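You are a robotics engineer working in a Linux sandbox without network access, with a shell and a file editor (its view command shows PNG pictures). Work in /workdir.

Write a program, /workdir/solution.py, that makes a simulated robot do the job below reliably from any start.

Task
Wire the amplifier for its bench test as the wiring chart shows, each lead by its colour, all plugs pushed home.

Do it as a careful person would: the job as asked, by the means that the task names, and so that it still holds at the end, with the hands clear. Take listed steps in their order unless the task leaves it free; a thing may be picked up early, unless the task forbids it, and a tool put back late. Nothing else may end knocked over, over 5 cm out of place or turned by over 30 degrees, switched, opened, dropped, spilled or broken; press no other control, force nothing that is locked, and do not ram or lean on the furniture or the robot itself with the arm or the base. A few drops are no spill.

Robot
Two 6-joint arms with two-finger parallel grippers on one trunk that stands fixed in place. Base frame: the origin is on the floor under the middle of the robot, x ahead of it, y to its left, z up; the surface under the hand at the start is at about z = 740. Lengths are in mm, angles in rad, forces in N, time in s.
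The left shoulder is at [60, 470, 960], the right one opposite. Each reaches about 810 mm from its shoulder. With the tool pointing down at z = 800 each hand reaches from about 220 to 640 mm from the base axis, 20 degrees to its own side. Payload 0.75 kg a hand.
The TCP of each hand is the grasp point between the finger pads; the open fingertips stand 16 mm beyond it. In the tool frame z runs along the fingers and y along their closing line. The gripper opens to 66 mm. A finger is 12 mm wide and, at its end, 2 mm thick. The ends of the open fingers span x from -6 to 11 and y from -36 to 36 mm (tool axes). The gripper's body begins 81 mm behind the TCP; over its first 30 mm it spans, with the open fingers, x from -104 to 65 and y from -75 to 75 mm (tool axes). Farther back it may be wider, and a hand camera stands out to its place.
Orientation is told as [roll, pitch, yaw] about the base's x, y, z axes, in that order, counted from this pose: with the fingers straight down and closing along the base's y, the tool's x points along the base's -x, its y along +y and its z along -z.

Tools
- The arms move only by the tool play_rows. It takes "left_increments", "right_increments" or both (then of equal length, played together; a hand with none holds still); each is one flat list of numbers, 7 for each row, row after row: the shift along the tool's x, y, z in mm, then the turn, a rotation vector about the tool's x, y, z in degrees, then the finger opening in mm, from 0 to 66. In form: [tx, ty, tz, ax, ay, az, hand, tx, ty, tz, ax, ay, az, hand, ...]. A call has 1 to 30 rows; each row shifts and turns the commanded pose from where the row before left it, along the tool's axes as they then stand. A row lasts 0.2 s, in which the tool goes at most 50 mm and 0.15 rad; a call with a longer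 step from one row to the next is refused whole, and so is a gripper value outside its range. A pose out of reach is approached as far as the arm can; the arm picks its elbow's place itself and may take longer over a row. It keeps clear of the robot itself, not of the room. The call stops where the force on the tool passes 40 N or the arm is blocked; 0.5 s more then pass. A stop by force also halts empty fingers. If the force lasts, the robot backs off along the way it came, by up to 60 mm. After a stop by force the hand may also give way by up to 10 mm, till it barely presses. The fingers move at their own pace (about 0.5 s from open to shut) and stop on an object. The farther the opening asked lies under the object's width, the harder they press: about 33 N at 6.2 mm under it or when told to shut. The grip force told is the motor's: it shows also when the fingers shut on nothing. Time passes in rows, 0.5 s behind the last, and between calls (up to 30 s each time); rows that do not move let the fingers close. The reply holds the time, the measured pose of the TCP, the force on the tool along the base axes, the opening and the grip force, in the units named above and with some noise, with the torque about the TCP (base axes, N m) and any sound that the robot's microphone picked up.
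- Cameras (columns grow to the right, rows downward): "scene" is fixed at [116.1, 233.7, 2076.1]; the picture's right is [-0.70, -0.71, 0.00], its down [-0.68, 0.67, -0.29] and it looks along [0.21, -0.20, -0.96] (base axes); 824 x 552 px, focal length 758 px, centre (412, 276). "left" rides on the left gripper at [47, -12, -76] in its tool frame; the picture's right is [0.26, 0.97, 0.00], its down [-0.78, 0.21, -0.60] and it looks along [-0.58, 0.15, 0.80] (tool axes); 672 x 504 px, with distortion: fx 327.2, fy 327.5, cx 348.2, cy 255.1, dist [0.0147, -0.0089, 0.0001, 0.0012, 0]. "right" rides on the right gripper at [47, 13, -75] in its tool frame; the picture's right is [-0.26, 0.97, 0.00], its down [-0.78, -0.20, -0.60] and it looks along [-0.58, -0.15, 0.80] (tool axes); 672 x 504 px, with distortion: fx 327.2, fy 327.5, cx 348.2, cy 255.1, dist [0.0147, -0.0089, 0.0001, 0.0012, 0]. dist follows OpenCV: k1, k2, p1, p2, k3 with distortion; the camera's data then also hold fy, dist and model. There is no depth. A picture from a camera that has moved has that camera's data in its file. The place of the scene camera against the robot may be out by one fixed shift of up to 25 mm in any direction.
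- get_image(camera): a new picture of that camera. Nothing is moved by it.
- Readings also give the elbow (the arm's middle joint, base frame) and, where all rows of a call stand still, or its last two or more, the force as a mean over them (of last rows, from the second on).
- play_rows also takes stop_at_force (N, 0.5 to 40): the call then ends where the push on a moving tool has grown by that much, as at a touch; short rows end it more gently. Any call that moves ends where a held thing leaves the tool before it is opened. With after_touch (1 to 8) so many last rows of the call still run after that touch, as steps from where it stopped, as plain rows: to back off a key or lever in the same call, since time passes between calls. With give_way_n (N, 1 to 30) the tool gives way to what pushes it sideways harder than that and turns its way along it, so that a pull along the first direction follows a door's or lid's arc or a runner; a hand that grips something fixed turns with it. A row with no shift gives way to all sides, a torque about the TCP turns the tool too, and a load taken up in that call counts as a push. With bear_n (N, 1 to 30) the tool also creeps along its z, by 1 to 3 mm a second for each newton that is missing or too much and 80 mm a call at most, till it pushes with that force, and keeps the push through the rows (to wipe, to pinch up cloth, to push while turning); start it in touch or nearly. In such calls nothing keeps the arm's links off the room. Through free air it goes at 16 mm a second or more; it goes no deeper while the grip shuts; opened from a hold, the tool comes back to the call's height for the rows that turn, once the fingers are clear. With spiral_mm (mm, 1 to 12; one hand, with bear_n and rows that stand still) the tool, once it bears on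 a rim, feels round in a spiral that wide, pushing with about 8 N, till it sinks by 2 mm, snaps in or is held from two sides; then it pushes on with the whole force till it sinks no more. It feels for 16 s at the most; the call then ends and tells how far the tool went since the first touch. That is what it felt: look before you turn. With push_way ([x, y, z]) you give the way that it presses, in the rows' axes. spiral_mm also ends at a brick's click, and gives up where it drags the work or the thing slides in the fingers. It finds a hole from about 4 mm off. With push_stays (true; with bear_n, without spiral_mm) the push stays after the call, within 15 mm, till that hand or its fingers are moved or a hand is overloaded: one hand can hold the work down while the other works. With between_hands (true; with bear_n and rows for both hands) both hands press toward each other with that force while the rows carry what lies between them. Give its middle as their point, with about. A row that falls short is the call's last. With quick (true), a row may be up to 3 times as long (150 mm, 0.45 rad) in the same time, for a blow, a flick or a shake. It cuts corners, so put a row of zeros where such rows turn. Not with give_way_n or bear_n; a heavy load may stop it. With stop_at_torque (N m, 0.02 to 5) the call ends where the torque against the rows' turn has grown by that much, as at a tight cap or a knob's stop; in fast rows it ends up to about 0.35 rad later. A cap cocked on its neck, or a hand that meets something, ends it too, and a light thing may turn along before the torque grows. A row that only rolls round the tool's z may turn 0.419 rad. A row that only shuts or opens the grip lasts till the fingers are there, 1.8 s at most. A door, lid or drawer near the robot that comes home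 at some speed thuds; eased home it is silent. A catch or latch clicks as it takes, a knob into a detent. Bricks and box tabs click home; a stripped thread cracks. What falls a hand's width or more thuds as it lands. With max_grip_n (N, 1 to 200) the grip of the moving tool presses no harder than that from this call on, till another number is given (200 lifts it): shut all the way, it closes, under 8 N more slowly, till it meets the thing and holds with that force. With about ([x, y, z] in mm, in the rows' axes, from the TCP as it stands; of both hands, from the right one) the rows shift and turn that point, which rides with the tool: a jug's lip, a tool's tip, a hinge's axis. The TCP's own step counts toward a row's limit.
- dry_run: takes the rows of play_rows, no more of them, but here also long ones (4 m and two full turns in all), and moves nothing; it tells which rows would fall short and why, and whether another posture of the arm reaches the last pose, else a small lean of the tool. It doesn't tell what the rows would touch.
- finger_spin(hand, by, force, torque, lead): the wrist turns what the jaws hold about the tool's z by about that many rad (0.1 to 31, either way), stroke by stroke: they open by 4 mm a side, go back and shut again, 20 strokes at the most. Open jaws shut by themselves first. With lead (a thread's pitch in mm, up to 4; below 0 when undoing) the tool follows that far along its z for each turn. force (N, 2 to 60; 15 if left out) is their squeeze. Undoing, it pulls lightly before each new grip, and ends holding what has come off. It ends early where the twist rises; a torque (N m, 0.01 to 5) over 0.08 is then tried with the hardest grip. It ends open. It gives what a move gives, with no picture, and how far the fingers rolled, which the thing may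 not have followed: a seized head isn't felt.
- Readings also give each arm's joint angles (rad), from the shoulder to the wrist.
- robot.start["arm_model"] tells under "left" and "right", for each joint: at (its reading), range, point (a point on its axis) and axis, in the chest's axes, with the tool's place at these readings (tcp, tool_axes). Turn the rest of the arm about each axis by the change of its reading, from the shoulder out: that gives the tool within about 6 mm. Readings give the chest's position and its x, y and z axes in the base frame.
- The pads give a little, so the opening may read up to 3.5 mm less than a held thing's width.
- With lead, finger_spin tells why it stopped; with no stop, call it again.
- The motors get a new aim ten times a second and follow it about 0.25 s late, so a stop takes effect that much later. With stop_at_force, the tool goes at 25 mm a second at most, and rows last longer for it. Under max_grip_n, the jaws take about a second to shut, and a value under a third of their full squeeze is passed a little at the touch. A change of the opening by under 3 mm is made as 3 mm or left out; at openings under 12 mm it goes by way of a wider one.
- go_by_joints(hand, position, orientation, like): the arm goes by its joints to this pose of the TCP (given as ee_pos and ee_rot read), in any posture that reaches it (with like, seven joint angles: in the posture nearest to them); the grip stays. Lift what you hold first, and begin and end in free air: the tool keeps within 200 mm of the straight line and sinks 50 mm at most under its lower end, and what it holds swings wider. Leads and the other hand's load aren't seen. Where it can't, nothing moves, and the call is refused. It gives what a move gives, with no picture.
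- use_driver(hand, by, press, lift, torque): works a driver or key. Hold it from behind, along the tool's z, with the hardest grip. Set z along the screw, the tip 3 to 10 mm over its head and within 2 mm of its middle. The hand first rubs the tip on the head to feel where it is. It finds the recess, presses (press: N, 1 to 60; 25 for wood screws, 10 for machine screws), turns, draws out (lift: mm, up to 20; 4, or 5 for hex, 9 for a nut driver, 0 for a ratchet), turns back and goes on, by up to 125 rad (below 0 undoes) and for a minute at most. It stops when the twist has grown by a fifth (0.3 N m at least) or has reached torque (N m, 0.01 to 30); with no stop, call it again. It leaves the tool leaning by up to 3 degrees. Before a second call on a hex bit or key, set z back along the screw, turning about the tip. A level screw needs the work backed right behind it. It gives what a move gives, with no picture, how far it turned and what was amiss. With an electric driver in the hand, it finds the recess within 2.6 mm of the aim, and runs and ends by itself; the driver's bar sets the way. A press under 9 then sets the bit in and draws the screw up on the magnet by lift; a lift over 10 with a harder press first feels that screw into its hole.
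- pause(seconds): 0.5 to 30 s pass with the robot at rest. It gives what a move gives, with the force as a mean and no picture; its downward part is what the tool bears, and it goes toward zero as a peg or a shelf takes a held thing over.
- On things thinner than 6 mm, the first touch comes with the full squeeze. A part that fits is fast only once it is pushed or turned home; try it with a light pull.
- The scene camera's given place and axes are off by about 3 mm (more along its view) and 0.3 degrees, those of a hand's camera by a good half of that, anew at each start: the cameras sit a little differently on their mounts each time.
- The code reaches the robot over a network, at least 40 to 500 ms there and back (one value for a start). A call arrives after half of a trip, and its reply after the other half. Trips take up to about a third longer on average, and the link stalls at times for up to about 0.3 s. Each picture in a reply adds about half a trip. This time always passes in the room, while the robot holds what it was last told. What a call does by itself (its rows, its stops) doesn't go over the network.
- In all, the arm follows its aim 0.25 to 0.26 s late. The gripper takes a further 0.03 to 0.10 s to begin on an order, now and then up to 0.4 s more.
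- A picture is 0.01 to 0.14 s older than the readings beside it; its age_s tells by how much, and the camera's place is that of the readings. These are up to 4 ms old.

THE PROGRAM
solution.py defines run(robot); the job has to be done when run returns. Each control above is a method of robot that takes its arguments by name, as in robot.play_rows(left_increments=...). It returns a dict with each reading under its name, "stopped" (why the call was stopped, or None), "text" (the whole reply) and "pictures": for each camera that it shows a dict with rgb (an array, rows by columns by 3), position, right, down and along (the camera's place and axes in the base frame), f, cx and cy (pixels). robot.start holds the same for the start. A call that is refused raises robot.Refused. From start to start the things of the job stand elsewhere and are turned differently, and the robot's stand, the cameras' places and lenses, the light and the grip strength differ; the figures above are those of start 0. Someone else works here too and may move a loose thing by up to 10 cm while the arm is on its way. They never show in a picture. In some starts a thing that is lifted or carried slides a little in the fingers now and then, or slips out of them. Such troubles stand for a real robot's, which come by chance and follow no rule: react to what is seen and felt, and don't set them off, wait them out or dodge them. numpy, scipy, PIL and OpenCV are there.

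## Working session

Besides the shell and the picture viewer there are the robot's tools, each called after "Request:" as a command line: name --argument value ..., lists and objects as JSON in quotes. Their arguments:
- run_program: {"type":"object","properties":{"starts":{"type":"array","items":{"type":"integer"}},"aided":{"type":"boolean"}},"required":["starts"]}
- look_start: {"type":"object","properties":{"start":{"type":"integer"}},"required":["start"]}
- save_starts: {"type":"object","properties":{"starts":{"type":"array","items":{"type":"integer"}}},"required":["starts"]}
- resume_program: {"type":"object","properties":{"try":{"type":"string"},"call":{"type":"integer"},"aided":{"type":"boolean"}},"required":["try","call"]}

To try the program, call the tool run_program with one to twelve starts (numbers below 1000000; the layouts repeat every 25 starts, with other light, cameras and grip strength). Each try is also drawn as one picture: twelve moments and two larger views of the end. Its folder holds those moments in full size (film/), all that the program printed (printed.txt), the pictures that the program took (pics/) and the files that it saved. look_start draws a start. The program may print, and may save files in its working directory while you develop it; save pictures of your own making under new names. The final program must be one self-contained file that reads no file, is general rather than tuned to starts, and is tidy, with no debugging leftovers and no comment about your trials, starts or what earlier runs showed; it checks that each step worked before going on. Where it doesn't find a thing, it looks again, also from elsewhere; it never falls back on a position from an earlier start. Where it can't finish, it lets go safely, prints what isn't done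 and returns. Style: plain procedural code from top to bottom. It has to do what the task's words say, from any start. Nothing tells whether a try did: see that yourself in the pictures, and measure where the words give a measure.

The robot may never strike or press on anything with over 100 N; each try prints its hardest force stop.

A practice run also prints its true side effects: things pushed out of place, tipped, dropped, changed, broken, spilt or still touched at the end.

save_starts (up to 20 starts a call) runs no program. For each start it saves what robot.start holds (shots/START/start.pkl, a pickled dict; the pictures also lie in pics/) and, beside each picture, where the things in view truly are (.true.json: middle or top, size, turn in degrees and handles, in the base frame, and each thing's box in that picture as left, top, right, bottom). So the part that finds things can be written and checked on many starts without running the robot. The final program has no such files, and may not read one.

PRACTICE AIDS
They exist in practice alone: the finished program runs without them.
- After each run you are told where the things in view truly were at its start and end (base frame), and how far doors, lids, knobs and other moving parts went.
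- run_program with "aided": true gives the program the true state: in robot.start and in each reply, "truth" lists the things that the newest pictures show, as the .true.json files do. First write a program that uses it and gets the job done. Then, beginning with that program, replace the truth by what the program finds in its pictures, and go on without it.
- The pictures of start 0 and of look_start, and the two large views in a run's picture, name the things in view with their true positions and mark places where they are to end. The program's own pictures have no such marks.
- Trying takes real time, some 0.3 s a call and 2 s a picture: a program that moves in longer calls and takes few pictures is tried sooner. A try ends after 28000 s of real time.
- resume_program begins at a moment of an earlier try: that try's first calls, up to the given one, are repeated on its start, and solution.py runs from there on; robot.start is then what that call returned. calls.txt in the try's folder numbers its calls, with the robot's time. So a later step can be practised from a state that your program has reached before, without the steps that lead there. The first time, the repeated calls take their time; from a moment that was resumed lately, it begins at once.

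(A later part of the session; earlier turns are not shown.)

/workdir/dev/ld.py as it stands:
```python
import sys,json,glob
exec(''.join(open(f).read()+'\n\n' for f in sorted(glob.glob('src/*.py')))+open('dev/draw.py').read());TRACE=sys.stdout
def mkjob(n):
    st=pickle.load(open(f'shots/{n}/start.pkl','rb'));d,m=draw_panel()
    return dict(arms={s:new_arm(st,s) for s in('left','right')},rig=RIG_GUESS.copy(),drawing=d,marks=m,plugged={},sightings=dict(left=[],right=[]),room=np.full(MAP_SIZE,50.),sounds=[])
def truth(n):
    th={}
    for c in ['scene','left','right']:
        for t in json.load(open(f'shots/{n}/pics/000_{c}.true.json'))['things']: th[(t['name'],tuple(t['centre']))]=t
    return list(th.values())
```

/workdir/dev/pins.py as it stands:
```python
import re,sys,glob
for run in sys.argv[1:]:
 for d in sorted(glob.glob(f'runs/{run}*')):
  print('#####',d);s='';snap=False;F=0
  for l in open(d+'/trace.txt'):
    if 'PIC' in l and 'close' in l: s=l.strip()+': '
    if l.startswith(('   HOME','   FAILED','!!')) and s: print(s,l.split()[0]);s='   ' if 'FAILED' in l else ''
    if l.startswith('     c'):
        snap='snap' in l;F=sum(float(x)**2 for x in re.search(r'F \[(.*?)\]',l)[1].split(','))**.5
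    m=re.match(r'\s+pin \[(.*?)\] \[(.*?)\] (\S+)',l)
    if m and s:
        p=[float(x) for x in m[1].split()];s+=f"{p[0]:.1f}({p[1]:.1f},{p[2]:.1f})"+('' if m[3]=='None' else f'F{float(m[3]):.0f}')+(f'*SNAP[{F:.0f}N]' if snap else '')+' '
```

```bash
cd /workdir; n=$(grep -n "setback" runs/015_start23/trace.txt | sed -n 2p | cut -d: -f1); sed -n $((n-40)),$((n+40))p runs/015_start23/trace.txt | grep -v "  miss\|tips" | cut -c1-230; python3 dev/pins.py 015_start23 | grep -A1 CH1 | cut -c1-700
```

```text
== relay 5.02 ('right', {'tilt': -10, 'along': 25, 'roll': 12, 'flip': 0, 'height': 1.0, 'opening': 20.7}, array([360. , -90. , 744.8, -58.2]), 'crowd 1.94')
   way 0 straight 13
     c391 r t=667 [355.7 -21.  808.3] q [101  87 125 -12  81 259] lag [  1  -7 -14  -1   1   2] F [-4.8, -9.7, 2.4] gap 20.5  
   PIC 78 hover blue
   hover [ 2.5 -1.2 -0.6 -6.6  2.6  0.8]
   crowding 1.30 more -0.64
     c392 r t=668 [357.1 -22.7 789.1] q [ 99  89 130  -8  71 255] lag [ -7  -7   0   7  -5 -11] F [0.7, 2.7, 3.1] gap 20.5  
     c393 r t=669 [361.2 -18.3 775.9] q [ 99  93 127  -8  68 254] lag [ -6  -7 -11   7  -3  -8] F [-3.6, -5.6, 2.7] gap 20.5  
   off [ 0.4  1.4 -0.5]
   PIC 79 near blue
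   near [-1.   0.4  0.4 -0.7  0.2 -0. ] agree 0.97 [366.7 -16.7 745.3] [-1.4 -0.9]
     c394 r t=671 [362.  -17.4 768. ] q [ 99  95 127  -8  67 254] lag [ -6  -4 -16   8  -3  -9] F [-5.1, -7.3, 2.5] gap 20.5  
     c395 r t=672 [363.2 -15.5 761.8] q [ 99  97 125  -8  67 254] lag [ -6  -6 -15   9  -4 -10] F [-6.2, -7.5, 3.6] gap 20.5  
     c396 r t=673 [363.9 -14.6 758.5] q [ 99  98 125  -8  66 254] lag [ -7  -5 -15   9  -6 -10] F [-6.2, -8.8, 3.8] gap 20.5  
   off [-0.5  0.  -0.4]
     c397 r t=674 [364.9 -13.7 758.6] q [ 99  98 125  -8  66 254] lag [ -5  -5 -15   5   2  -8] F [-6.6, -8.6, 2.4] gap 12.4  
   crossed
     c398 r t=677 [353.1   8.2 802.5] q [103  94 113  -8  84 258] lag [  8 -46  -6  10   5  -2] F [9.7, 10.0, -5.5] gap 12.4  
   way 0 straight 6
     c399 r t=679 [361.3 -88.6 821.4] q [ 86  68 157  15  62 176] lag [ -6 -29  24   7  27 -30] F [23.5, 28.6, -7.1] gap 12.4  
     c400 r t=681 [358.2 -87.4 787.3] q [ 86  76 156  17  57 174] lag [  4   7  10  -2  18 -19] F [9.4, 10.4, 1.7] gap 12.4  
     c401 r t=682 [358.8 -82.5 769.6] q [ 87  81 154  16  55 173] lag [ -1   2   2  -3  22 -14] F [3.2, 3.6, 2.0] gap 12.4  
     c402 r t=683 [360.  -84.3 763.3] q [ 87  82 154  17  54 172] lag [-5  6 15 -9 24 -5] F [11.2, 17.1, 4.2] gap 12.4  
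   off [ 2.1  6.8 -2.8]
     c403 r t=685 [357.9 -86.9 759.5] q [ 87  83 154  17  54 171] lag [ -4   1  10 -11  21   0] F [5.3, 9.6, 2.7] gap 24.0  
     c404 r t=687 [358.8 -95.6 816. ] q [ 85  68 159  16  61 173] lag [ -3 -30  20  -6  36  -9] F [19.9, 26.1, -7.0] gap 25.4  
   way 0 straight 9
     c405 r t=689 [362.4 -99.2 874. ] q [ 89  60 146  -5  89 149] lag [0 0 0 0 0 0] F [13.2, 11.5, -5.2] gap 65.9  stopped in row 6 (right hand): the force on the tool passed its limit at 46 N (the readings are from after the stop
!! setback stopped in row 6 (right hand): the force on the tool passed its limit at 46 N (the readings are from after the stop); the commanded pose is now the measured one
     c406 r t=690 [ 363.8 -101.   872.9] q [ 89  61 146  -5  89 149] lag [  3 -15   6   2  17 -12] F [11.2, 13.4, -4.1] gap 65.9  
   way 0 straight 5
     c407 r t=691 [ 369.8 -102.3  882.6] q [ 90  61 142 -11  95 141] lag [0 0 0 0 0 0] F [13.1, 14.0, -6.3] gap 65.9  stopped in row 3 (right hand): the force on the tool passed its limit at 55 N (the readings are from after the s
!! setback stopped in row 3 (right hand): the force on the tool passed its limit at 55 N (the readings are from after the stop); the commanded pose is now the measured one
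     c408 r t=692 [ 371.3 -103.5  880.4] q [ 90  61 142 -12  95 142] lag [  3 -18   7   1  19 -13] F [10.4, 10.6, -6.7] gap 65.9  
   way 0 straight 4
     c409 r t=694 [ 373.3 -103.1  886.3] q [ 91  62 140 -16  99 136] lag [0 0 0 0 0 0] F [12.6, 12.6, -7.0] gap 65.9  stopped in row 3 (right hand): the force on the tool passed its limit at 58 N (the readings are from after the s
!! setback stopped in row 3 (right hand): the force on the tool passed its limit at 58 N (the readings are from after the stop); the commanded pose is now the measured one
     c410 r t=695 [ 373.  -103.8  882.6] q [ 91  62 140 -16  98 137] lag [  0 -20   6  -1  18 -13] F [13.1, 14.2, -5.8] gap 65.9  
   way 0 straight 4
     c411 r t=696 [ 374.2 -102.8  887.8] q [ 92  62 138 -19 101 134] lag [0 0 0 0 0 0] F [12.5, 14.2, -6.2] gap 65.9  stopped in row 3 (right hand): the force on the tool passed its limit at 52 N (the readings are from after the s
!! setback stopped in row 3 (right hand): the force on the tool passed its limit at 52 N (the readings are from after the stop); the commanded pose is now the measured one
     c412 r t=698 [ 375.  -103.9  885.8] q [ 92  63 138 -18 101 134] lag [  3 -17   7  -3  18 -11] F [11.4, 12.7, -6.2] gap 65.9  
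   way 0 straight 3
     c413 r t=699 [ 375.2 -103.7  889.9] q [ 93  63 137 -21 103 130] lag [0 0 0 0 0 0] F [14.2, 14.9, -8.0] gap 66.2  stopped in row 3 (right hand): the force on the tool passed its limit at 61 N (the readings are from after the s
!! setback stopped in row 3 (right hand): the force on the tool passed its limit at 61 N (the readings are from after the stop); the commanded pose is now the measured one
     c414 r t=700 [ 376.4 -104.5  888.3] q [ 92  63 137 -21 103 130] lag [  3 -16   7  -3  20 -15] F [12.2, 13.1, -4.6] gap 65.9  
   way 0 straight 3
     c415 r t=701 [ 365.1 -106.1  892.1] q [ 94  62 138 -21 107 126] lag [0 0 0 0 0 0] F [-3.0, -2.8, 0.9] gap 65.6 pop stopped in row 3 (right hand): the force on the tool passed its limit at 42 N (the readings are from after the
!! setback stopped in row 3 (right hand): the force on the tool passed its limit at 42 N (the readings are from after the stop); the commanded pose is now the measured one
     c416 r t=702 [ 363.8 -111.2  888.7] q [ 94  62 138 -21 108 126] lag [  2 -16   1  -1   4  -6] F [2.8, 2.6, -0.1] gap 65.6  
   way 0 straight 9
     c417 r t=705 [ 283.  -400.4  997. ] q [ 29 -31 207   2 124  -9] lag [-14 -21   2   6   4 -14] F [6.8, 3.6, 1.4] gap 65.6  
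     c418 l t=706 [ 285.1  402.5 1003.8] q [-29 -33 206   0 121   7] lag [  0 -21  -9  -2   3   1] F [6.2, 0.1, -1.1] gap 21.9  
   way 0 straight 9
     c419 l t=708 [488.9 160.  873.9] q [-74  71 134  42  81 -98] lag [ 2 -9 -6 -1 -3  5] F [-8.2, 8.5, 1.0] gap 65.9  
   PIC 80 inspect tester A
   marks 4 good 4 median 0.24 rig [ 557.6 -156.9  777.6    0.5] [ 0.5 -0.3  0.3 -0.3 -0.  -0.4 -0.2  0.1 -0.  -0.3] [ 0.4 -1.4  3.3]
   in socket tester B [-0.6 -0.3 -0.5] agree 0.94
   in socket tester A [0. 0. 0.] agree 0.00
   in socket tester REF [-0.4 -0.3 -0.5] agree 0.99
   way 0 straight 5
     c420 l t=711 [479.2 213.5 871. ] q [-55  55 161  -4  54  10] lag [  6 -43   1 -14  -2  17] F [10.7, -6.8, -2.8] gap 65.9  
   PIC 81 inspect tester A
   marks 5 good 5 median 0.58 rig [ 557.5 -156.7  777.5    0.5] [ 0.5 -0.4  0.4 -0.4 -0.  -0.4 -0.3  0.1  0.  -0.3] [ 0.4 -1.4  3.3]
PIC 46 close CH1: -10.2(1.0,-0.2) -7.1(1.1,0.0) -4.2(1.3,-0.0) -1.0(0.1,-0.2) 1.7(0.1,0.4)F2 3.6(-0.0,0.3)F2 4.1(-0.2,-0.9)F2 6.4(-0.0,-1.0)F6 6.5(-0.0,-1.0)F6 6.8(0.3,-0.9)F9 7.3(0.5,-1.0)F12 7.9(0.3,-1.1)F16 9.1(0.6,-0.8)F19 9.1(0.5,-0.9)F22 9.3(0.7,-1.0)F24 9.5(0.8,-0.9)F26 9.4(0.6,-0.9)F29 9.3(0.0,-0.8)F2  FAILED
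PIC 48 close CH1: -9.9(0.3,0.4) -6.8(0.6,0.8) -3.8(0.3,-0.1) -1.8(0.5,-0.8) 1.0(0.2,0.6)F2 2.4(-0.1,0.4)F2 3.9(-0.1,0.1)F2 4.1(-0.1,0.1)F2 6.8(0.1,0.4)F6 7.4(-0.0,0.4)F6 8.6(0.0,0.2)F9 9.0(-0.2,-0.5)F9 8.9(-0.1,-0.7)F12  !!
PIC 61 close CH1: -10.7(-0.8,-1.3) -7.7(-0.0,-0.4) -4.7(-0.1,-1.1) -1.0(0.6,-1.5) 2.1(-0.0,0.2)F2 3.4(0.4,0.0)F2 4.5(0.0,-0.1)F2 7.0(0.1,-0.0)F6 8.0(0.3,-0.2)F6 9.3(0.2,-0.1)F9 9.7(0.3,-0.9)F9 10.2(0.2,-1.1)F12 14.3(-0.0,-0.2)F16*SNAP[12N] 14.4(-0.1,-0.3)F2  HOME
PIC 66 close tester REF: -10.5(0.9,0.1) -6.9(-0.1,0.7) -4.1(0.5,0.9) -1.9(0.2,-0.3) 1.5(0.6,0.1)F2 3.2(-0.1,-0.1)F2 4.4(0.0,-0.3)F2 8.5(-0.3,-0.1)F6 9.4(-0.4,-0.6)F6 9.8(0.1,-0.5)F9 12.8(0.1,-0.5)F12*SNAP[21N] 13.8(-0.2,-0.4)F2  HOME
```

```bash
cd /workdir; python3 dev/rv.py 015_start23 77,78,79,80,83,84 0
```

```text
(no output)
```

View /workdir/v/a.png

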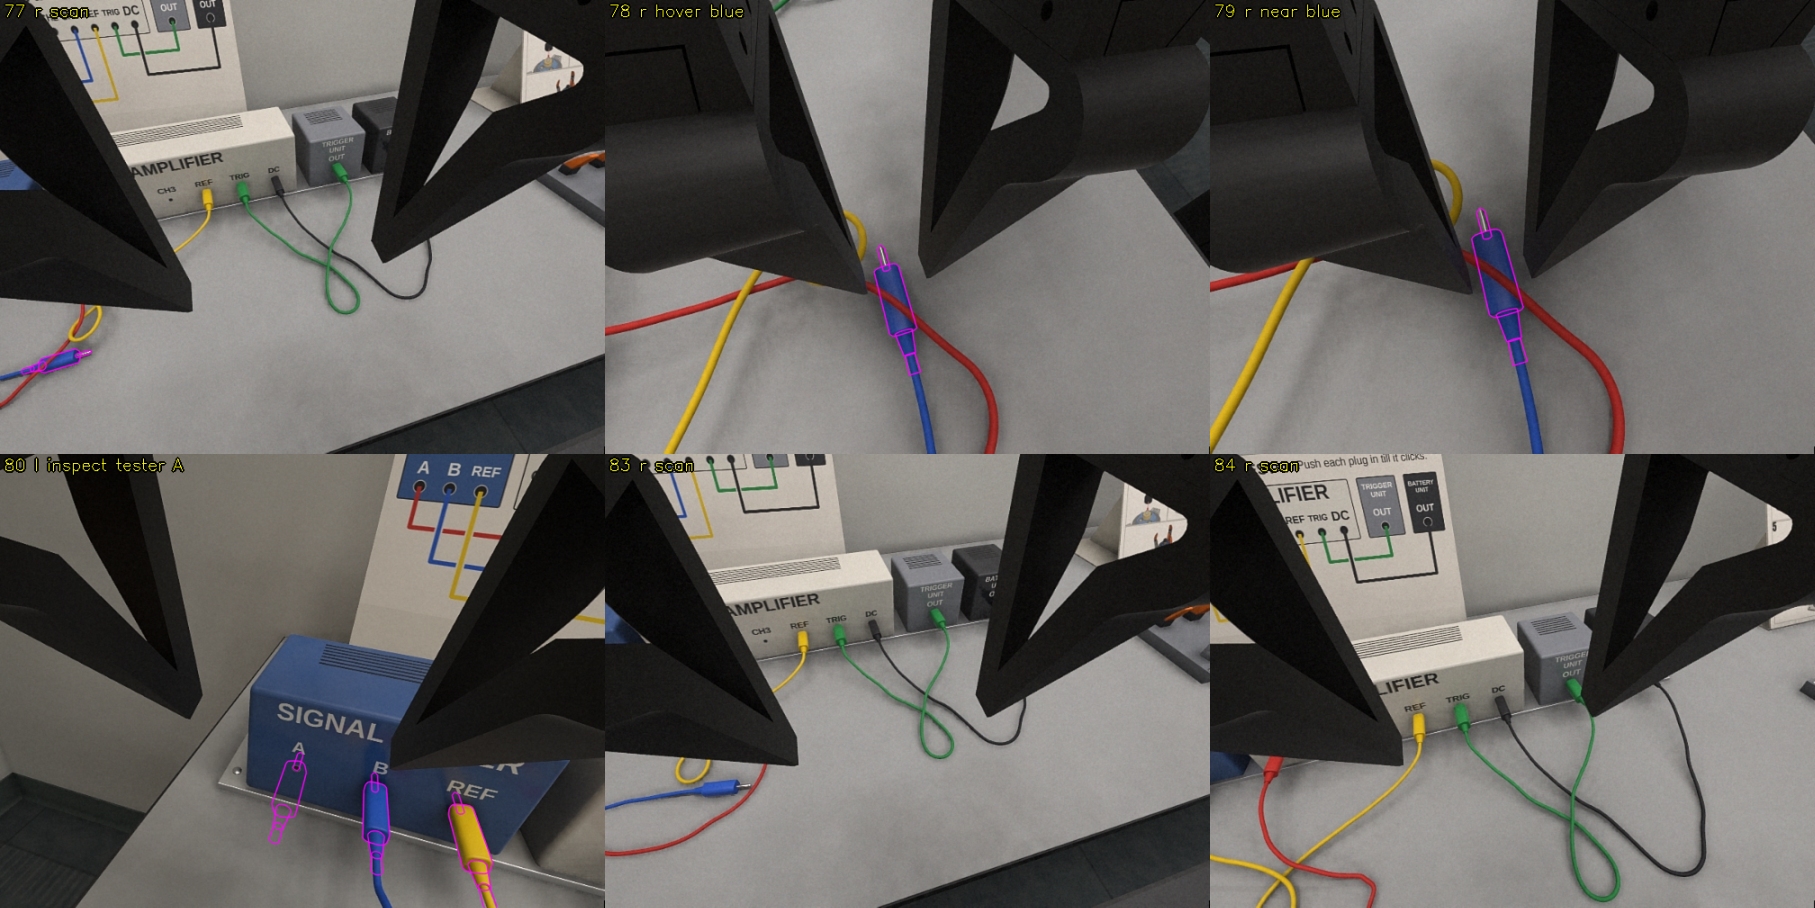

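```bash
cd /workdir; cat > dev/t24.py <<'E'
import re,glob,sys,numpy as np
np.set_printoptions(precision=1,suppress=True,linewidth=200)
R=[]
for d in sorted(glob.glob('runs/01[345]*')):
    L=open(d+'/trace.txt').read().split('\n');tag=''
    for i,l in enumerate(L):
        if 'PIC' in l: tag=l.strip()
        if l.startswith('     c') and i+2<len(L) and 'miss' in L[i+1] and not L[i+2].startswith('        pin'):
            F=np.array([float(x) for x in re.search(r'F \[(.*?)\]',l)[1].split(',')])
            m=np.array([float(x) for x in re.search(r'miss \[(.*?)\]',L[i+1])[1].split()])
            R.append((np.linalg.norm(F),abs(m[3:5]).max(),d[5:],tag,l[5:150],m,L[i-1].startswith('   way')))
F=np.array([r[0] for r in R]);M=np.array([r[1] for r in R])
print(len(R),np.percentile(F,[50,90,99,99.9]),np.percentile(M,[50,90,99,99.9]))
for r in sorted(R,key=lambda r:-r[0])[:22]: print('%.0f %.0f'%r[:2],*r[2:])
print()
for r in sorted(R,key=lambda r:-r[1])[:25]: print('%.0f %.0f'%r[:2],*r[2:])
E
python3 dev/t24.py
```

```text
5686 [10.5 15.2 18.9 21.7] [ 4.9  9.7 16.  29.6]
38 30 015_start23 PIC 79 near blue c399 r t=679 [361.3 -88.6 821.4] q [ 86  68 157  15  62 176] lag [ -6 -29  24   7  27 -30] F [23.5, 28.6, -7.1] gap 12.4   [ -1.4   2.8  27.7  -1.3  30.5 -21.2] True
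34 23 015_start23 PIC 79 near blue c404 r t=687 [358.8 -95.6 816. ] q [ 85  68 159  16  61 173] lag [ -3 -30  20  -6  36  -9] F [19.9, 26.1, -7.0] gap 25.4   [ 3.2 -0.7  9.3 -2.4 23.  -5. ] False
24 4 015_start17 PIC 77 near black c350 r t=656 [ 396.4 -307.5  765.3] q [  41   78  161    9   97 -190] lag [  6  16   7   5 -11  -3] F [5.5, 0.4, 23.3] gap 21.8   [-1.1 17.7  0.3  2.7 -4.  -3. ] False
24 1 015_start17 PIC 77 near black c351 r t=657 [ 396.5 -307.4  765.2] q [  40   78  161   10   97 -190] lag [ 7 20  6  3 -9  2] F [-2.1, -1.5, 23.4] gap 21.4   [-0.3 18.2 -1.   0.3 -1.3  2.6] False
23 5 015_start33 PIC 42 hover blue c168 r t=282 [425.5 -86.8 779.4] q [ 87 123  65 -17 147 263] lag [ -3 -52   7   1 -10   5] F [14.5, 17.4, -4.3] gap 23.6   [  3.6 -23.6   9.   -0.7  -4.8   4.4] False
23 6 014_start5 PIC 68 near blue c295 l t=519 [478.3 -49.1 766.1] q [-86 131  58 -12  85  65] lag [ -3  -4 -20  -1   1   1] F [-14.6, 17.0, 3.6] gap 21.9   [ 1.5 -1.   4.1  2.1 -6.   1.1] False
21 2 015_start22 PIC 65 near yellow c305 l t=570 [ 298.4 -139.9  759.3] q [-117  125   75  -18   71   33] lag [ -9  68 -94   5  10 -12] F [-8.3, 18.3, 6.7] gap 23.8   [  0.9  14.2 -25.6   1.6  -1.3  -3.6] False
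21 4 014_start5 PIC 67 hover blue c293 l t=517 [476.4 -43.3 777.7] q [-85 125  65 -12  83  66] lag [ -5  -7 -17   2   2  -8] F [-13.7, 16.0, 1.9] gap 21.9   [ 0.4 -2.3  4.3 -2.3 -4.5 -0.1] False
21 7 014_start14 PIC 78 inspect tester A c414 l t=635 [490.3  20.4 874.1] q [ -91  109   64   36  115 -107] lag [ -1 -13  -3   6  -4  -8] F [-12.6, 16.9, -1.3] gap 65.9   [-6.3 -8.1 20.   6.8 -4.3 -9.1] True
21 11 013_start3 PIC 41 close CH3 c152 l t=236 [507.5 -27.7 782.3] q [-84 117  87   0  45 -93] lag [ -2 -54   2  -3 -12   2] F [14.2, -14.4, -6.0] gap 11.9   [  3.   -3.7  -4.2 -11.2 -10.1  12.3] False
21 4 015_start33 PIC 41 scan c167 r t=281 [429.8 -79.1 806.8] q [ 87 124  53 -18 158 263] lag [ -6  -7 -14   1   3  -3] F [-13.7, -15.9, 0.9] gap 23.6   [ 4.6  0.3 -7.2 -2.6  3.5 -7.2] True
21 1 014_start5 PIC 68 near blue c296 l t=520 [478.6 -48.7 761.3] q [-86 132  57 -11  85  65] lag [ -3   1 -35   3   7  -3] F [-13.6, 15.5, 3.3] gap 21.9   [  0.9   5.1 -11.7   0.1   1.2  -3.1] False
21 14 015_start23 PIC 79 near blue c402 r t=683 [360.  -84.3 763.3] q [ 87  82 154  17  54 172] lag [-5  6 15 -9 24 -5] F [11.2, 17.1, 4.2] gap 12.4   [ 1.4  4.1  6.5 -7.2 13.9 10.9] False
21 7 014_start5 PIC 68 near blue c298 l t=524 [465.  -28.2 800.3] q [-85 114  80 -12  81  66] lag [  1 -46 -13  -2   6   6] F [13.2, -15.7, -3.2] gap 12.4   [  2.3 -15.2  -5.9   0.7   7.4   5.3] False
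21 9 014_start6 PIC 84 inspect tester A c404 r t=680 [490.  -27.1 873.1] q [ 93 107  68 -43 115 103] lag [  4 -12   1 -11  -7  13] F [-12.6, -16.4, -0.6] gap 66.0   [ 2.6 -4.2  6.9 -9.3 -8.8  7.3] True
21 13 014_start16 PIC 43 scan c179 r t=361 [ 429.8 -123.8  808.2] q [ 84 115  73 -19 155 266] lag [ -2   2 -27  -3  13   4] F [-14.0, -15.1, 1.6] gap 23.9   [  1.6   4.9 -13.8  -5.3  12.9   1.5] True
21 11 015_start17 PIC 77 near black c349 r t=654 [ 396.3 -307.7  765.3] q [  40   78  161    9   98 -190] lag [  7  10  10   4 -16  -2] F [4.4, 1.0, 20.1] gap 21.8   [ -0.4  15.2   4.2   2.4 -10.8  -2.9] False
21 5 013_start12 PIC 27 near red c80 l t=154 [484.9  24.1 761.5] q [-86 129  57  18 115  91] lag [  4  -9 -12   3   0   1] F [-14.0, 14.9, 2.4] gap 20.8   [-1.4  1.8 -3.8  5.4  3.3 -3.2] False
21 11 014_start16 PIC 84 inspect tester A c431 l t=790 [491.1  17.2 873.3] q [ -90  110   62   35  120 -109] lag [  1   0 -34  -1  10   5] F [-13.3, 15.6, -0.5] gap 66.1   [ -0.7   3.  -11.   -3.   10.6   4. ] True
20 7 014_start5 PIC 68 near blue c294 l t=518 [476.9 -45.5 771.2] q [-86 128  62 -11  83  64] lag [ -3   1 -32  -1  12   0] F [-13.0, 15.6, 2.8] gap 21.9   [  1.7   6.6 -13.   -4.    6.7   7.2] False
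20 9 015_start17 PIC 62 scan c284 r t=530 [341.6 -44.1 803.6] q [107 120  65 -22 161 266] lag [ -1  -2 -24  -3  15   4] F [-10.1, -17.5, 1.4] gap 24.2   [-4.  -1.6 -7.3 -2.3  9.4 -7.6] True
20 9 015_start26 PIC 22 near red c48 l t=120 [392.4 -16.  786.8] q [-88 119  74 -35 112 138] lag [  1 -57   6  -1  -6   0] F [12.1, -15.1, -5.1] gap 11.9   [  0.8 -43.3   5.4  -0.3  -9.4  -4.6] False

6 55 015_start22 PIC 62 near yellow c295 l t=550 [ 297.6  407.2 1025.5] q [-25 -30 197  -1 131   8] lag [-46 -12  33  12 -57 -50] F [1.0, -0.8, -5.6] gap 34.8   [-44.5  15.9  70.8   9.8 -55.2 -48.3] True
9 50 015_start22 PIC 68 scan c331 l t=613 [ 298.8  407.1 1022.2] q [-26 -29 198   0 130   6] lag [-48  -5  43  14 -55 -52] F [8.7, -3.2, 1.9] gap 65.9   [-36.3   5.1  68.4  -1.9 -49.6 -29.9] True
9 39 015_start22 PIC 77 inspect tester A c380 l t=712 [ 297.4  403.9 1017.1] q [-27 -29 199  -1 129   6] lag [-44  -6  47  10 -55 -43] F [8.5, -2.7, 2.7] gap 65.9   [-24.7  -0.2  55.9   1.3 -38.9 -26.2] True
7 36 015_start22 PIC 67 close tester REF c330 l t=609 [376.   57.1 975. ] q [-88  68  98 -10 137  68] lag [-17 -11 -11   5 -35  -9] F [-0.2, 1.0, -6.7] gap 65.9   [ -4.7  -4.4  56.2  -2.6 -35.9   2.5] True
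38 30 015_start23 PIC 79 near blue c399 r t=679 [361.3 -88.6 821.4] q [ 86  68 157  15  62 176] lag [ -6 -29  24   7  27 -30] F [23.5, 28.6, -7.1] gap 12.4   [ -1.4   2.8  27.7  -1.3  30.5 -21.2] True
10 30 014_start7 PIC 67 near black c317 r t=539 [ 306.2 -242.5  761.6] q [  54   55  220  131   33 -212] lag [  3  -6 -16 -31  -1  33] F [-6.1, -4.6, 5.9] gap 23.7   [  0.4  -4.3  -1.3 -30.3  -1.3  33.6] False
8 29 014_start14 PIC 62 near black c311 r t=481 [ 273.4 -217.   767.9] q [  67   52  221  119   34 -202] lag [ -4   5  -6  39  -3 -48] F [-3.7, -5.1, 5.0] gap 23.7   [ -0.1   1.1   3.6  29.3   0.6 -34.8] False
18 26 013_start12 PIC 110 inspect tester A c547 l t=887 [489.2  17.7 869.5] q [ -93  110   63   42  119 -110] lag [ -1  21 -60   5  20   5] F [-9.8, 14.7, 0.0] gap 65.9   [  5.3  22.4 -49.5  -0.5  26.4  13.4] True
10 23 014_start13 PIC 9 survey c15 r t=42 [ 417.5 -277.9  844.2] q [ 57  41 196 -47  49  99] lag [-11 -36  -6  20   5 -31] F [7.9, 6.1, -3.1] gap 66.0   [ -9.7 -12.9  -6.2  23.3  11.  -34.5] True
34 23 015_start23 PIC 79 near blue c404 r t=687 [358.8 -95.6 816. ] q [ 85  68 159  16  61 173] lag [ -3 -30  20  -6  36  -9] F [19.9, 26.1, -7.0] gap 25.4   [ 3.2 -0.7  9.3 -2.4 23.  -5. ] False
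13 23 015_start24 PIC 56 close tester B c255 l t=446 [251.4  43.7 977.2] q [-119   55  117   12  138 -122] lag [ -4   0 -27  -4  14  -4] F [-4.6, 11.1, -3.8] gap 66.1   [ -3.8  12.9 -29.9  -5.   22.8   3. ] True
11 22 014_start14 PIC 62 near black c315 r t=485 [ 276.9 -234.1  811.4] q [  61   35  224   89   43 -176] lag [ -7 -32  10  25   1 -30] F [5.8, 5.8, -6.7] gap 11.8   [  1.8   4.5  10.1  22.    0.4 -19.5] False
8 22 013_start3 PIC 64 near black c288 r t=426 [ 307.  -158.9  768.3] q [  79   63  193   63   36 -118] lag [  4   0  -6  30 -13 -29] F [-4.5, -5.2, 4.5] gap 24.1   [  2.7   0.3   3.8  21.6  -9.4 -17.7] False
7 21 014_start7 PIC 64 close battery OUT c312 r t=528 [ 250.3 -238.3  987.7] q [ 94  -2 186  -9 121  95] lag [  2 -28  -2   3 -12   1] F [0.1, -0.8, -7.4] gap 65.5   [  0.8   5.6  21.3  -6.5 -21.3   8. ] True
13 21 014_start11 PIC 13 scan c20 l t=58 [248.1  42.3 979.6] q [-119   53  119    9  138 -118] lag [  1  14 -48  -1  20  -1] F [-4.0, 12.0, -4.3] gap 65.9   [  2.4  17.2 -28.2  -1.2  21.1   0. ] True
13 21 014_start11 PIC 34 scan c125 r t=250 [ 432.3 -153.8  809. ] q [  56   83  135   44   95 -172] lag [  6   1 -32   1  13   4] F [-10.4, -7.2, 1.2] gap 21.8   [ 13.7   6.5 -19.8  -4.   21.   13.6] True
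8 21 015_start26 PIC 78 close REF c399 r t=706 [ 288.2 -400.9 1010.8] q [ 29 -32 204  -2 124  -2] lag [ -5 -17   7   8  -7  -5] F [6.7, 3.3, 1.9] gap 21.8   [ -3.1  29.1  13.9   5.7 -20.7  -2.8] True
10 20 014_start8 PIC 50 near green c209 r t=335 [ 479.1 -255.1  768.7] q [  42   75  168   38   38 -133] lag [ -6  -2 -10  28 -10 -29] F [-8.2, -2.5, 4.1] gap 23.1   [ -1.9  -2.6   6.8  20.2  -5.1 -22.1] False
16 20 015_start26 PIC 20 scan c41 l t=110 [397.2 -14.6 802.5] q [-85 114  81 -42 107 146] lag [  0   3 -30   0  11   8] F [-10.2, 12.0, 2.2] gap 23.9   [  4.1   7.9 -26.8  -3.2  20.1   6.5] True
4 20 014_start14 PIC 60 scan c308 r t=477 [ 272.3 -237.1  809.1] q [  61   34  226   95   42 -182] lag [-10   8   3  20  -3 -28] F [1.4, 0.9, 3.6] gap 23.7   [ -3.3  10.1  -4.6  19.8   6.9 -27.4] True
11 20 015_start24 PIC 34 near black c116 r t=213 [ 346.7 -161.5  810. ] q [ 79  56 185  28  42 -81] lag [ -7 -31   1  12  -2 -10] F [5.6, 7.0, -6.1] gap 12.1   [ -6.2   4.4  -0.5  19.8  -3.9 -18.9] False
18 20 014_start5 PIC 74 scan c338 r t=595 [419.9 -85.2 808.9] q [ 90 119  65 -20 156 251] lag [  2  12 -46  -3  22   5] F [-11.4, -13.4, 1.2] gap 22.7   [  0.   12.9 -29.5  -7.2  19.6  -1.8] True
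10 20 014_start8 PIC 51 held trigger OUT c215 r t=345 [ 470.8 -333.4  791.5] q [ 47  65 177 -65  54  92] lag [ -9  -5 -18  15  -1 -16] F [-8.1, -3.8, 3.5] gap 14.4   [ -5.7  -3.9  -0.1  19.5   2.  -20.7] False
7 19 014_start11 PIC 62 near blue c282 r t=524 [360.7 -78.4 804.8] q [ 99 107  90 -18 145 255] lag [  4 -45 -28   4  15  -2] F [-1.6, -3.5, -5.9] gap 11.8   [ -1.4  -4.1 -18.2   2.3  19.3   2.3] False
10 19 015_start15 PIC 44 near green c166 r t=302 [ 515.1 -328.6  757.3] q [  20   79  172   98   33 -143] lag [  5  -5 -14 -23  -1  22] F [-7.8, -2.3, 5.1] gap 25.8   [  1.4  -2.8  -0.5 -19.3   3.4  17.4] False
```

```bash
cd /workdir; grep -n "c285 \|c310 " runs/015_start22/trace.txt | cut -c1-30; awk '/c283 /,/c312 /' runs/015_start22/trace.txt | grep -v "tips\|marks" | cut -c1-200; grep -n "" runs/015_start22/calls.txt | sed -n 1,12p | cut -c1-250
```

```text
990:     c285 l t=531 [ 261.6 
1070:     c310 l t=581 [504.  
     c283 r t=524 [ 249.5 -240.5  983.9] q [ 96  -3 189 -14 123  94] lag [  3 -28   3   0   3   4] F [6.3, 7.2, 0.5] gap 65.9  
        miss [ 0.9 13.5 -0.1 -2.2 -1.4  5.5] [ 2 -2  2  2  2  2] sag [  0.7 -19.3  -3.1   0.3  -1.1  -0.9] fr [ 2.4 11.4  6.4  1.   5.1  2.7]
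   PIC 60 scan
   found yellow [array([ 303.6, -144.6,  743.5,  -80.4]), array([ 266.4, -150.3,  740.8,  -80.1])]
== direct yellow tester REF 1.85 ('left', {'tilt': 30, 'along': 16, 'roll': 0, 'flip': 0, 'height': 1.0, 'opening': 23.7}, 'crowd 0.00')
   way 0 straight 5
     c284 r t=527 [ 287.8 -400.8 1001. ] q [ 29 -31 206  -1 125 -11] lag [ -4 -17  -3   5   3  -9] F [6.6, 3.0, 1.9] gap 65.9  
        miss [-2.4 13.4 -6.4  3.8 -0.9 -6. ] [-2 -2  2  2  2 -2] sag [ -0.5 -14.3  -7.1   1.7  -1.4  -3.1] fr [2.8 6.4 5.  1.5 5.  3.4]
   way 0 straight 15
     c285 l t=531 [ 261.6 -120.4  800.7] q [-122  104  103  -17   60   28] lag [ -3  -5 -18  -2   4   5] F [-5.2, 15.2, 2.5] gap 24.8  
        miss [-1.3 -2.2  3.5  3.4 -1.8 -3.5] [-2  2 -2 -2  2  2] sag [  2.1 -20.7  -6.3   0.2   0.6   2.3] fr [ 4.4 15.7 12.   3.4  3.8  4.3]
   PIC 61 hover yellow
   hover [ 3.  -2.4  5.7 -2.4  0.5 -0.2]
   crowding 0.00 more 0.00
     c286 l t=534 [ 261.  -134.7  787.3] q [-123  111   93  -15   64   26] lag [ -2  -6 -17   4   3  -9] F [-5.3, 16.8, 2.4] gap 24.8  
        miss [-0.2 -1.1  1.   0.6 -1.2 -7.5] [-2  2 -2  2  2 -2] sag [  2.  -21.   -5.8   0.3   0.3   0.4] fr [ 4.4 15.4 11.8  3.4  3.7  5. ]
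     c287 l t=535 [ 263.1 -141.8  774.6] q [-123  116   87  -15   65   26] lag [ -4  -8 -13   6  -3 -13] F [-4.2, 13.0, 3.5] gap 24.8  
        miss [-2.  -2.1  4.9  2.6 -6.5 -8.7] [-2  2 -2  2  2 -2] sag [  1.4 -21.5  -4.    0.9  -1.2  -1.6] fr [ 4.6 14.9 11.2  3.6  3.2  5.6]
   off [0.2 0.8 0.1]
   PIC 62 near yellow
   near [-0.3  0.1  0.3 -0.2 -0.   0. ] agree 1.00 [ 264.3 -153.5  746.8] [-0.5  0.8]
     c288 l t=536 [ 263.6 -142.9  772.3] q [-123  117   86  -15   65   25] lag [ -6   9 -29   7 -10  -8] F [-4.4, 14.0, 4.2] gap 24.8  
        miss [ -3.   15.2 -13.9   2.8  -5.8  -1.1] [-2  2 -2  2 -2 -2] sag [  0.8 -19.4  -7.2   1.4  -2.1  -1.7] fr [ 4.8 17.  12.3  3.8  3.5  5.7]
     c289 l t=538 [ 263.6 -143.1  772.1] q [-123  117   86  -15   65   25] lag [ -8  34 -60  10  -5 -12] F [-3.1, 13.5, 3.9] gap 24.8  
        miss [ -3.9  36.7 -40.2   5.3   0.8  -4.4] [-2  2 -2  2 -2 -2] sag [  0.1 -17.6  -9.9   2.1  -2.   -2.3] fr [ 5.1 18.8 13.2  4.   3.5  5.9]
     c290 l t=538 [ 263.6 -143.4  772.2] q [-123  117   86  -15   65   25] lag [ -9  52 -78  12   4 -14] F [-3.9, 11.8, 3.8] gap 24.8  
        miss [ -4.4  50.5 -55.3   6.    2.   -5.5] [-2  2 -2  2  2 -2] sag [ -0.7 -15.8 -12.6   2.9  -1.7  -3.1] fr [ 5.3 20.6 14.1  4.3  3.6  6.1]
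   off [ -0.3   1.  -14.7]
     c291 l t=540 [ 263.6 -143.8  772.3] q [-123  117   86  -14   65   24] lag [-10  55 -82  10   7 -12] F [-3.4, 11.9, 4.2] gap 24.8  
        miss [ -3.5  50.5 -55.6   3.1   4.9  -2.4] [-2  2 -2  2  2 -2] sag [ -1.3 -14.  -15.3   3.3  -1.1  -3.4] fr [ 5.5 22.4 15.   4.4  3.8  6.2]
   off [ -0.7   0.9 -14.6]
     c292 l t=541 [ 263.7 -144.   772.4] q [-123  118   86  -15   65   25] lag [-11  58 -84  11   6 -14] F [-2.4, 9.8, 3.9] gap 24.8  
        miss [ -3.7  49.8 -53.7   3.7   3.6  -3.9] [-2  2 -2  2  2 -2] sag [ -2.  -12.2 -18.    3.8  -0.6  -3.9] fr [ 5.8 24.2 15.9  4.6  3.9  6.4]
   off [ -0.9   1.  -14.5]
!! setback something is in the fingers' way at the yellow plug
     c293 l t=544 [ 263.7 -144.   772.2] q [-123  118   86  -15   65   25] lag [-11  58 -84  12   7 -14] F [2.2, -5.7, 0.0] gap 34.8  
     c294 l t=545 [ 260.9 -107.6  829.1] q [-121   96  108  -16   66   27] lag [ -6   2 -39   6 -11  -9] F [5.7, -15.0, -4.1] gap 34.8  
        miss [-10.3  38.4 -36.9   7.  -14.3 -11.6] [ 2 -2  2 -2  2  2] sag [ -6.1  -8.2 -24.    5.9  -4.2  -7.4] fr [ 4.4 20.2 13.9  3.9  2.7  5.3]
   way 0 straight 15
     c295 l t=550 [ 297.6  407.2 1025.5] q [-25 -30 197  -1 131   8] lag [-46 -12  33  12 -57 -50] F [1.0, -0.8, -5.6] gap 34.8  
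        miss [-44.5  15.9  70.8   9.8 -55.2 -48.3] [ 2 -2 -2 -1  2  2] sag [-12.8  -2.6 -15.6   5.9  -9.2 -12.4] fr [ 2.2 14.6 11.1  3.9  1.1  3.6]
   way 0 straight 5
     c296 r t=552 [ 246.6 -239.3  980.7] q [ 97  -3 190 -14 123  95] lag [ -7   1 -18  -1   5  -4] F [-3.3, -7.2, -3.7] gap 65.9  
        miss [-9.6  8.8 -6.2 -1.6  1.6 -4.5] [ 2  2 -2 -2  2  2] sag [ -5.3 -10.7 -11.    1.1  -0.8  -4.8] fr [ 1.2 10.   6.3  1.7  5.2  2.8]
   PIC 63 scan
   found yellow [array([ 303.3, -144.7,  743.6,  -80.4]), array([ 265.8, -150.5,  742.1,  -80.3])]
== direct yellow tester REF 1.94 ('left', {'tilt': 30, 'along': 16, 'roll': 0, 'flip': 0, 'height': 1.0, 'opening': 23.7}, 'crowd 0.00')
   way 0 straight 5
     c297 r t=555 [ 289.  -399.7 1000.8] q [ 29 -31 206  -1 124 -12] lag [-11 -12  -9   5   7 -13] F [7.9, 3.3, 2.6] gap 65.9  
        miss [-4.5  8.4 -4.   2.7  2.6 -5.7] [-2 -2  2  2  2 -2] sag [ -7.6  -7.2 -13.5   2.1   0.2  -6.9] fr [2.  6.5 5.5 2.  5.5 3.6]
   way 0 straight 15
     c298 l t=559 [ 291.7 -110.9  814.2] q [-116  102  102  -23   64   39] lag [ -8  51 -65   5  -5  -9] F [-6.5, 13.4, 2.4] gap 24.0  
        miss [  6.8  38.8 -38.6   2.9   3.4  -0.2] [-2  2 -2 -2  2  2] sag [ -9.    3.  -24.1   7.1  -7.8 -12.5] fr [ 0.9 20.2 13.9  3.5  1.5  3.6]
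   PIC 64 hover yellow
   hover [ 2.3 -1.2  2.3 -6.2  1.1  0. ]
   crowding 0.00 more 0.00
     c299 l t=561 [ 297.  -124.6  794.3] q [-116  111   90  -19   68   34] lag [ -9  54 -76   9   6 -11] F [-6.8, 15.8, 2.0] gap 24.0  
        miss [  1.1  30.9 -38.4  -1.7  12.3   5.4] [-2  2 -2  2  2 -2] sag [ -8.6   6.7 -29.5   6.6  -4.5 -11. ] fr [ 0.7 23.9 15.7  3.3  2.6  3.1]
     c300 l t=563 [ 297.8 -129.5  779.5] q [-116  116   86  -19   68   34] lag [ -9  66 -99   9  16 -12] F [-6.6, 16.7, 3.6] gap 24.0  
        miss [  0.6  35.8 -53.6  -1.4  17.5   1.8] [-2  2 -2  2  2 -2] sag [ -8.4   9.7 -34.    6.3  -1.8 -10.6] fr [ 0.7 26.9 17.2  3.2  3.5  2.9]
   off [ 3.1 -1.2 -7.7]
   PIC 65 near yellow
   near [-0.3 -0.4  0.8 -0.6  0.1  0.1] agree 0.99 [ 301.6 -147.1  746.9] [-0.8  1.3]
     c301 l t=564 [ 298.7 -132.7  770.7] q [-116  119   82  -19   69   33] lag [-11  65 -98  13  12 -20] F [-8.1, 17.2, 2.7] gap 24.0  
        miss [ -2.   28.7 -46.9   3.7  10.6  -6.1] [-2  2 -2  2  2 -2] sag [ -8.9  12.2 -37.8   7.    0.2 -11.8] fr [ 0.9 29.4 18.5  3.5  4.2  3.3]
     c302 l t=566 [ 297.5 -135.9  762.8] q [-117  122   79  -18   69   33] lag [  -9   67 -105   13   19  -16] F [-6.9, 16.7, 2.5] gap 24.0  
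        miss [  1.   24.9 -48.4   2.2  14.4  -1. ] [-2  2 -2  2  2 -2] sag [ -8.7  14.6 -41.4   7.4   2.3 -12. ] fr [ 0.8 31.8 19.7  3.6  4.9  3.4]
     c303 l t=567 [ 298.5 -137.9  759. ] q [-117  124   77  -18   69   32] lag [  -9   69 -105    9   18  -13] F [-6.2, 17.5, 3.7] gap 24.0  
        miss [  0.8  22.4 -43.9  -1.9  11.1   2.2] [-1  2 -2  2  2 -2] sag [ -8.7  16.6 -44.4   7.2   4.  -11.6] fr [ 0.8 33.8 20.7  3.5  5.5  3.3]
   off [ 5.9 -1.5 -2.8]
     c304 l t=568 [ 298.5 -138.1  759. ] q [-117  124   77  -18   70   32] lag [  -9   72 -107    2   20   -6] F [-5.5, 13.5, 4.7] gap 24.0  
        miss [  0.9  21.7 -42.3  -2.1  10.3   2.6] [-1  2 -2 -2  2  2] sag [ -8.7  18.4 -47.1   6.9   5.4 -11.3] fr [ 0.8 35.6 21.6  3.6  5.9  3.4]
   off [ 5.7 -1.6 -2.7]
     c305 l t=570 [ 298.4 -139.9  759.3] q [-117  125   75  -18   71   33] lag [ -9  68 -94   5  10 -12] F [-8.3, 18.3, 6.7] gap 23.8  
        miss [  0.9  14.2 -25.6   1.6  -1.3  -3.6] [-1  2 -2 -2  2  2] sag [ -8.7  20.2 -49.8   7.1   5.2 -11.8] fr [ 0.8 37.4 22.5  3.5  5.9  3.2]
   off [ 4.1 -1.9 -2.2]
     c306 l t=571 [ 299.  -140.   759.3] q [-117  125   75  -19   71   33] lag [-11  68 -94  13  12 -16] F [-2.2, 5.2, 6.7] gap 11.9  
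     c307 l t=573 [ 293.2 -113.9  811.8] q [-116  105   96  -19   70   34] lag [ -6   3 -47   4 -10  -7] F [7.2, -15.8, -5.4] gap 11.9  
        miss [  1.7  19.9 -19.9   0.7  -9.7   1.9] [ 2 -2  2 -2 -2  2] sag [ -8.1  24.  -55.5   7.3   2.4 -11.3] fr [ 1.  33.5 20.6  3.5  6.8  3.4]
   PIC 66 held tester REF
   held [ 0.1 -0.   1.3 -3.4 -1.1 -0.2] agree 0.95 first 0.95
   roll 0.0 0.792302235810771
   way 0 straight 16
     c308 l t=578 [487.2  60.1 824.4] q [ -90  100  100   51   92 -121] lag [-11  41 -46  19  -6 -25] F [-10.2, 12.2, 0.5] gap 11.9  
        miss [ -3.5 -16.4  30.2   8.2 -14.8 -10.7] [ 2  2 -2  2  2 -2] sag [ -9.9  18.8 -47.6  10.5  -2.3 -15.5] fr [ 0.4 28.3 17.9  4.5  5.2  4.8]
     c309 l t=579 [496.4  58.8 795.2] q [ -88  107   97   53   87 -122] lag [ -9  42 -49  18 -11 -27] F [-9.2, 10.4, 2.6] gap 11.9  
        miss [ 0.4 -4.9 16.2  2.9 -3.6 -6.3] [ 2  2 -2  2 -2 -2] sag [ -9.7  17.2 -42.   11.3  -3.3 -17.3] fr [ 0.4 26.7 16.1  4.8  5.6  5.4]
     c310 l t=581 [504.   60.5 790.3] q [ -87  109   95   52   86 -120] lag [-11  43 -54  14  -5 -22] F [-5.7, 6.8, 2.9] gap 11.9  
        miss [ -1.3  -1.1   3.9   7.9   3.8 -10.3] [ 2  2 -2 -2 -2  2] sag [-10.1  17.  -40.7  12.9  -2.6 -19.4] fr [ 0.3 26.5 15.6  4.3  5.3  4.7]
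        pin [-21.5  -1.6   0.2] [-0.3 -0.2 -0.2] None
     c311 l t=582 [509.3  62.8 790.4] q [ -86  110   93   51   88 -118] lag [ -9  46 -60  10  -1 -12] F [-10.6, 12.7, 2.8] gap 11.9  
        miss [ 0.8  2.8 -3.4  0.9 -4.1  3.1] [ 2  2 -2 -2  2  2] sag [ -9.9  17.5 -41.6  13.1  -3.3 -18.9] fr [ 0.4 27.  15.9  4.2  5.1  4.9]
        pin [-16.2   1.    0.2] [-0.4  0.  -0.4] None
   PIC 67 close tester REF
   held [-0.1  0.   0.   0.  -0.1  0. ] agree 0.93 first 0.93
   socket 0.866905 [ 0.  -0.5  0.1]
     c312 l t=584 [513.9  61.7 789.8] q [ -85  112   90   50   89 -117] lag [ -9  48 -66   7   6  -9] F [-11.1, 12.9, 1.3] gap 11.9  
1:1 1.2 s go_by_joints
2:2 3.2 s play_rows
3:3 4.3 s go_by_joints
4:4 6.6 s play_rows
5:5 6.9 s get_image
6:6 10.6 s play_rows
7:7 10.9 s get_image
8:8 13.8 s play_rows
9:9 14.2 s get_image
10:10 17.4 s play_rows
11:11 17.8 s get_image
12:12 20.4 s play_rows
```

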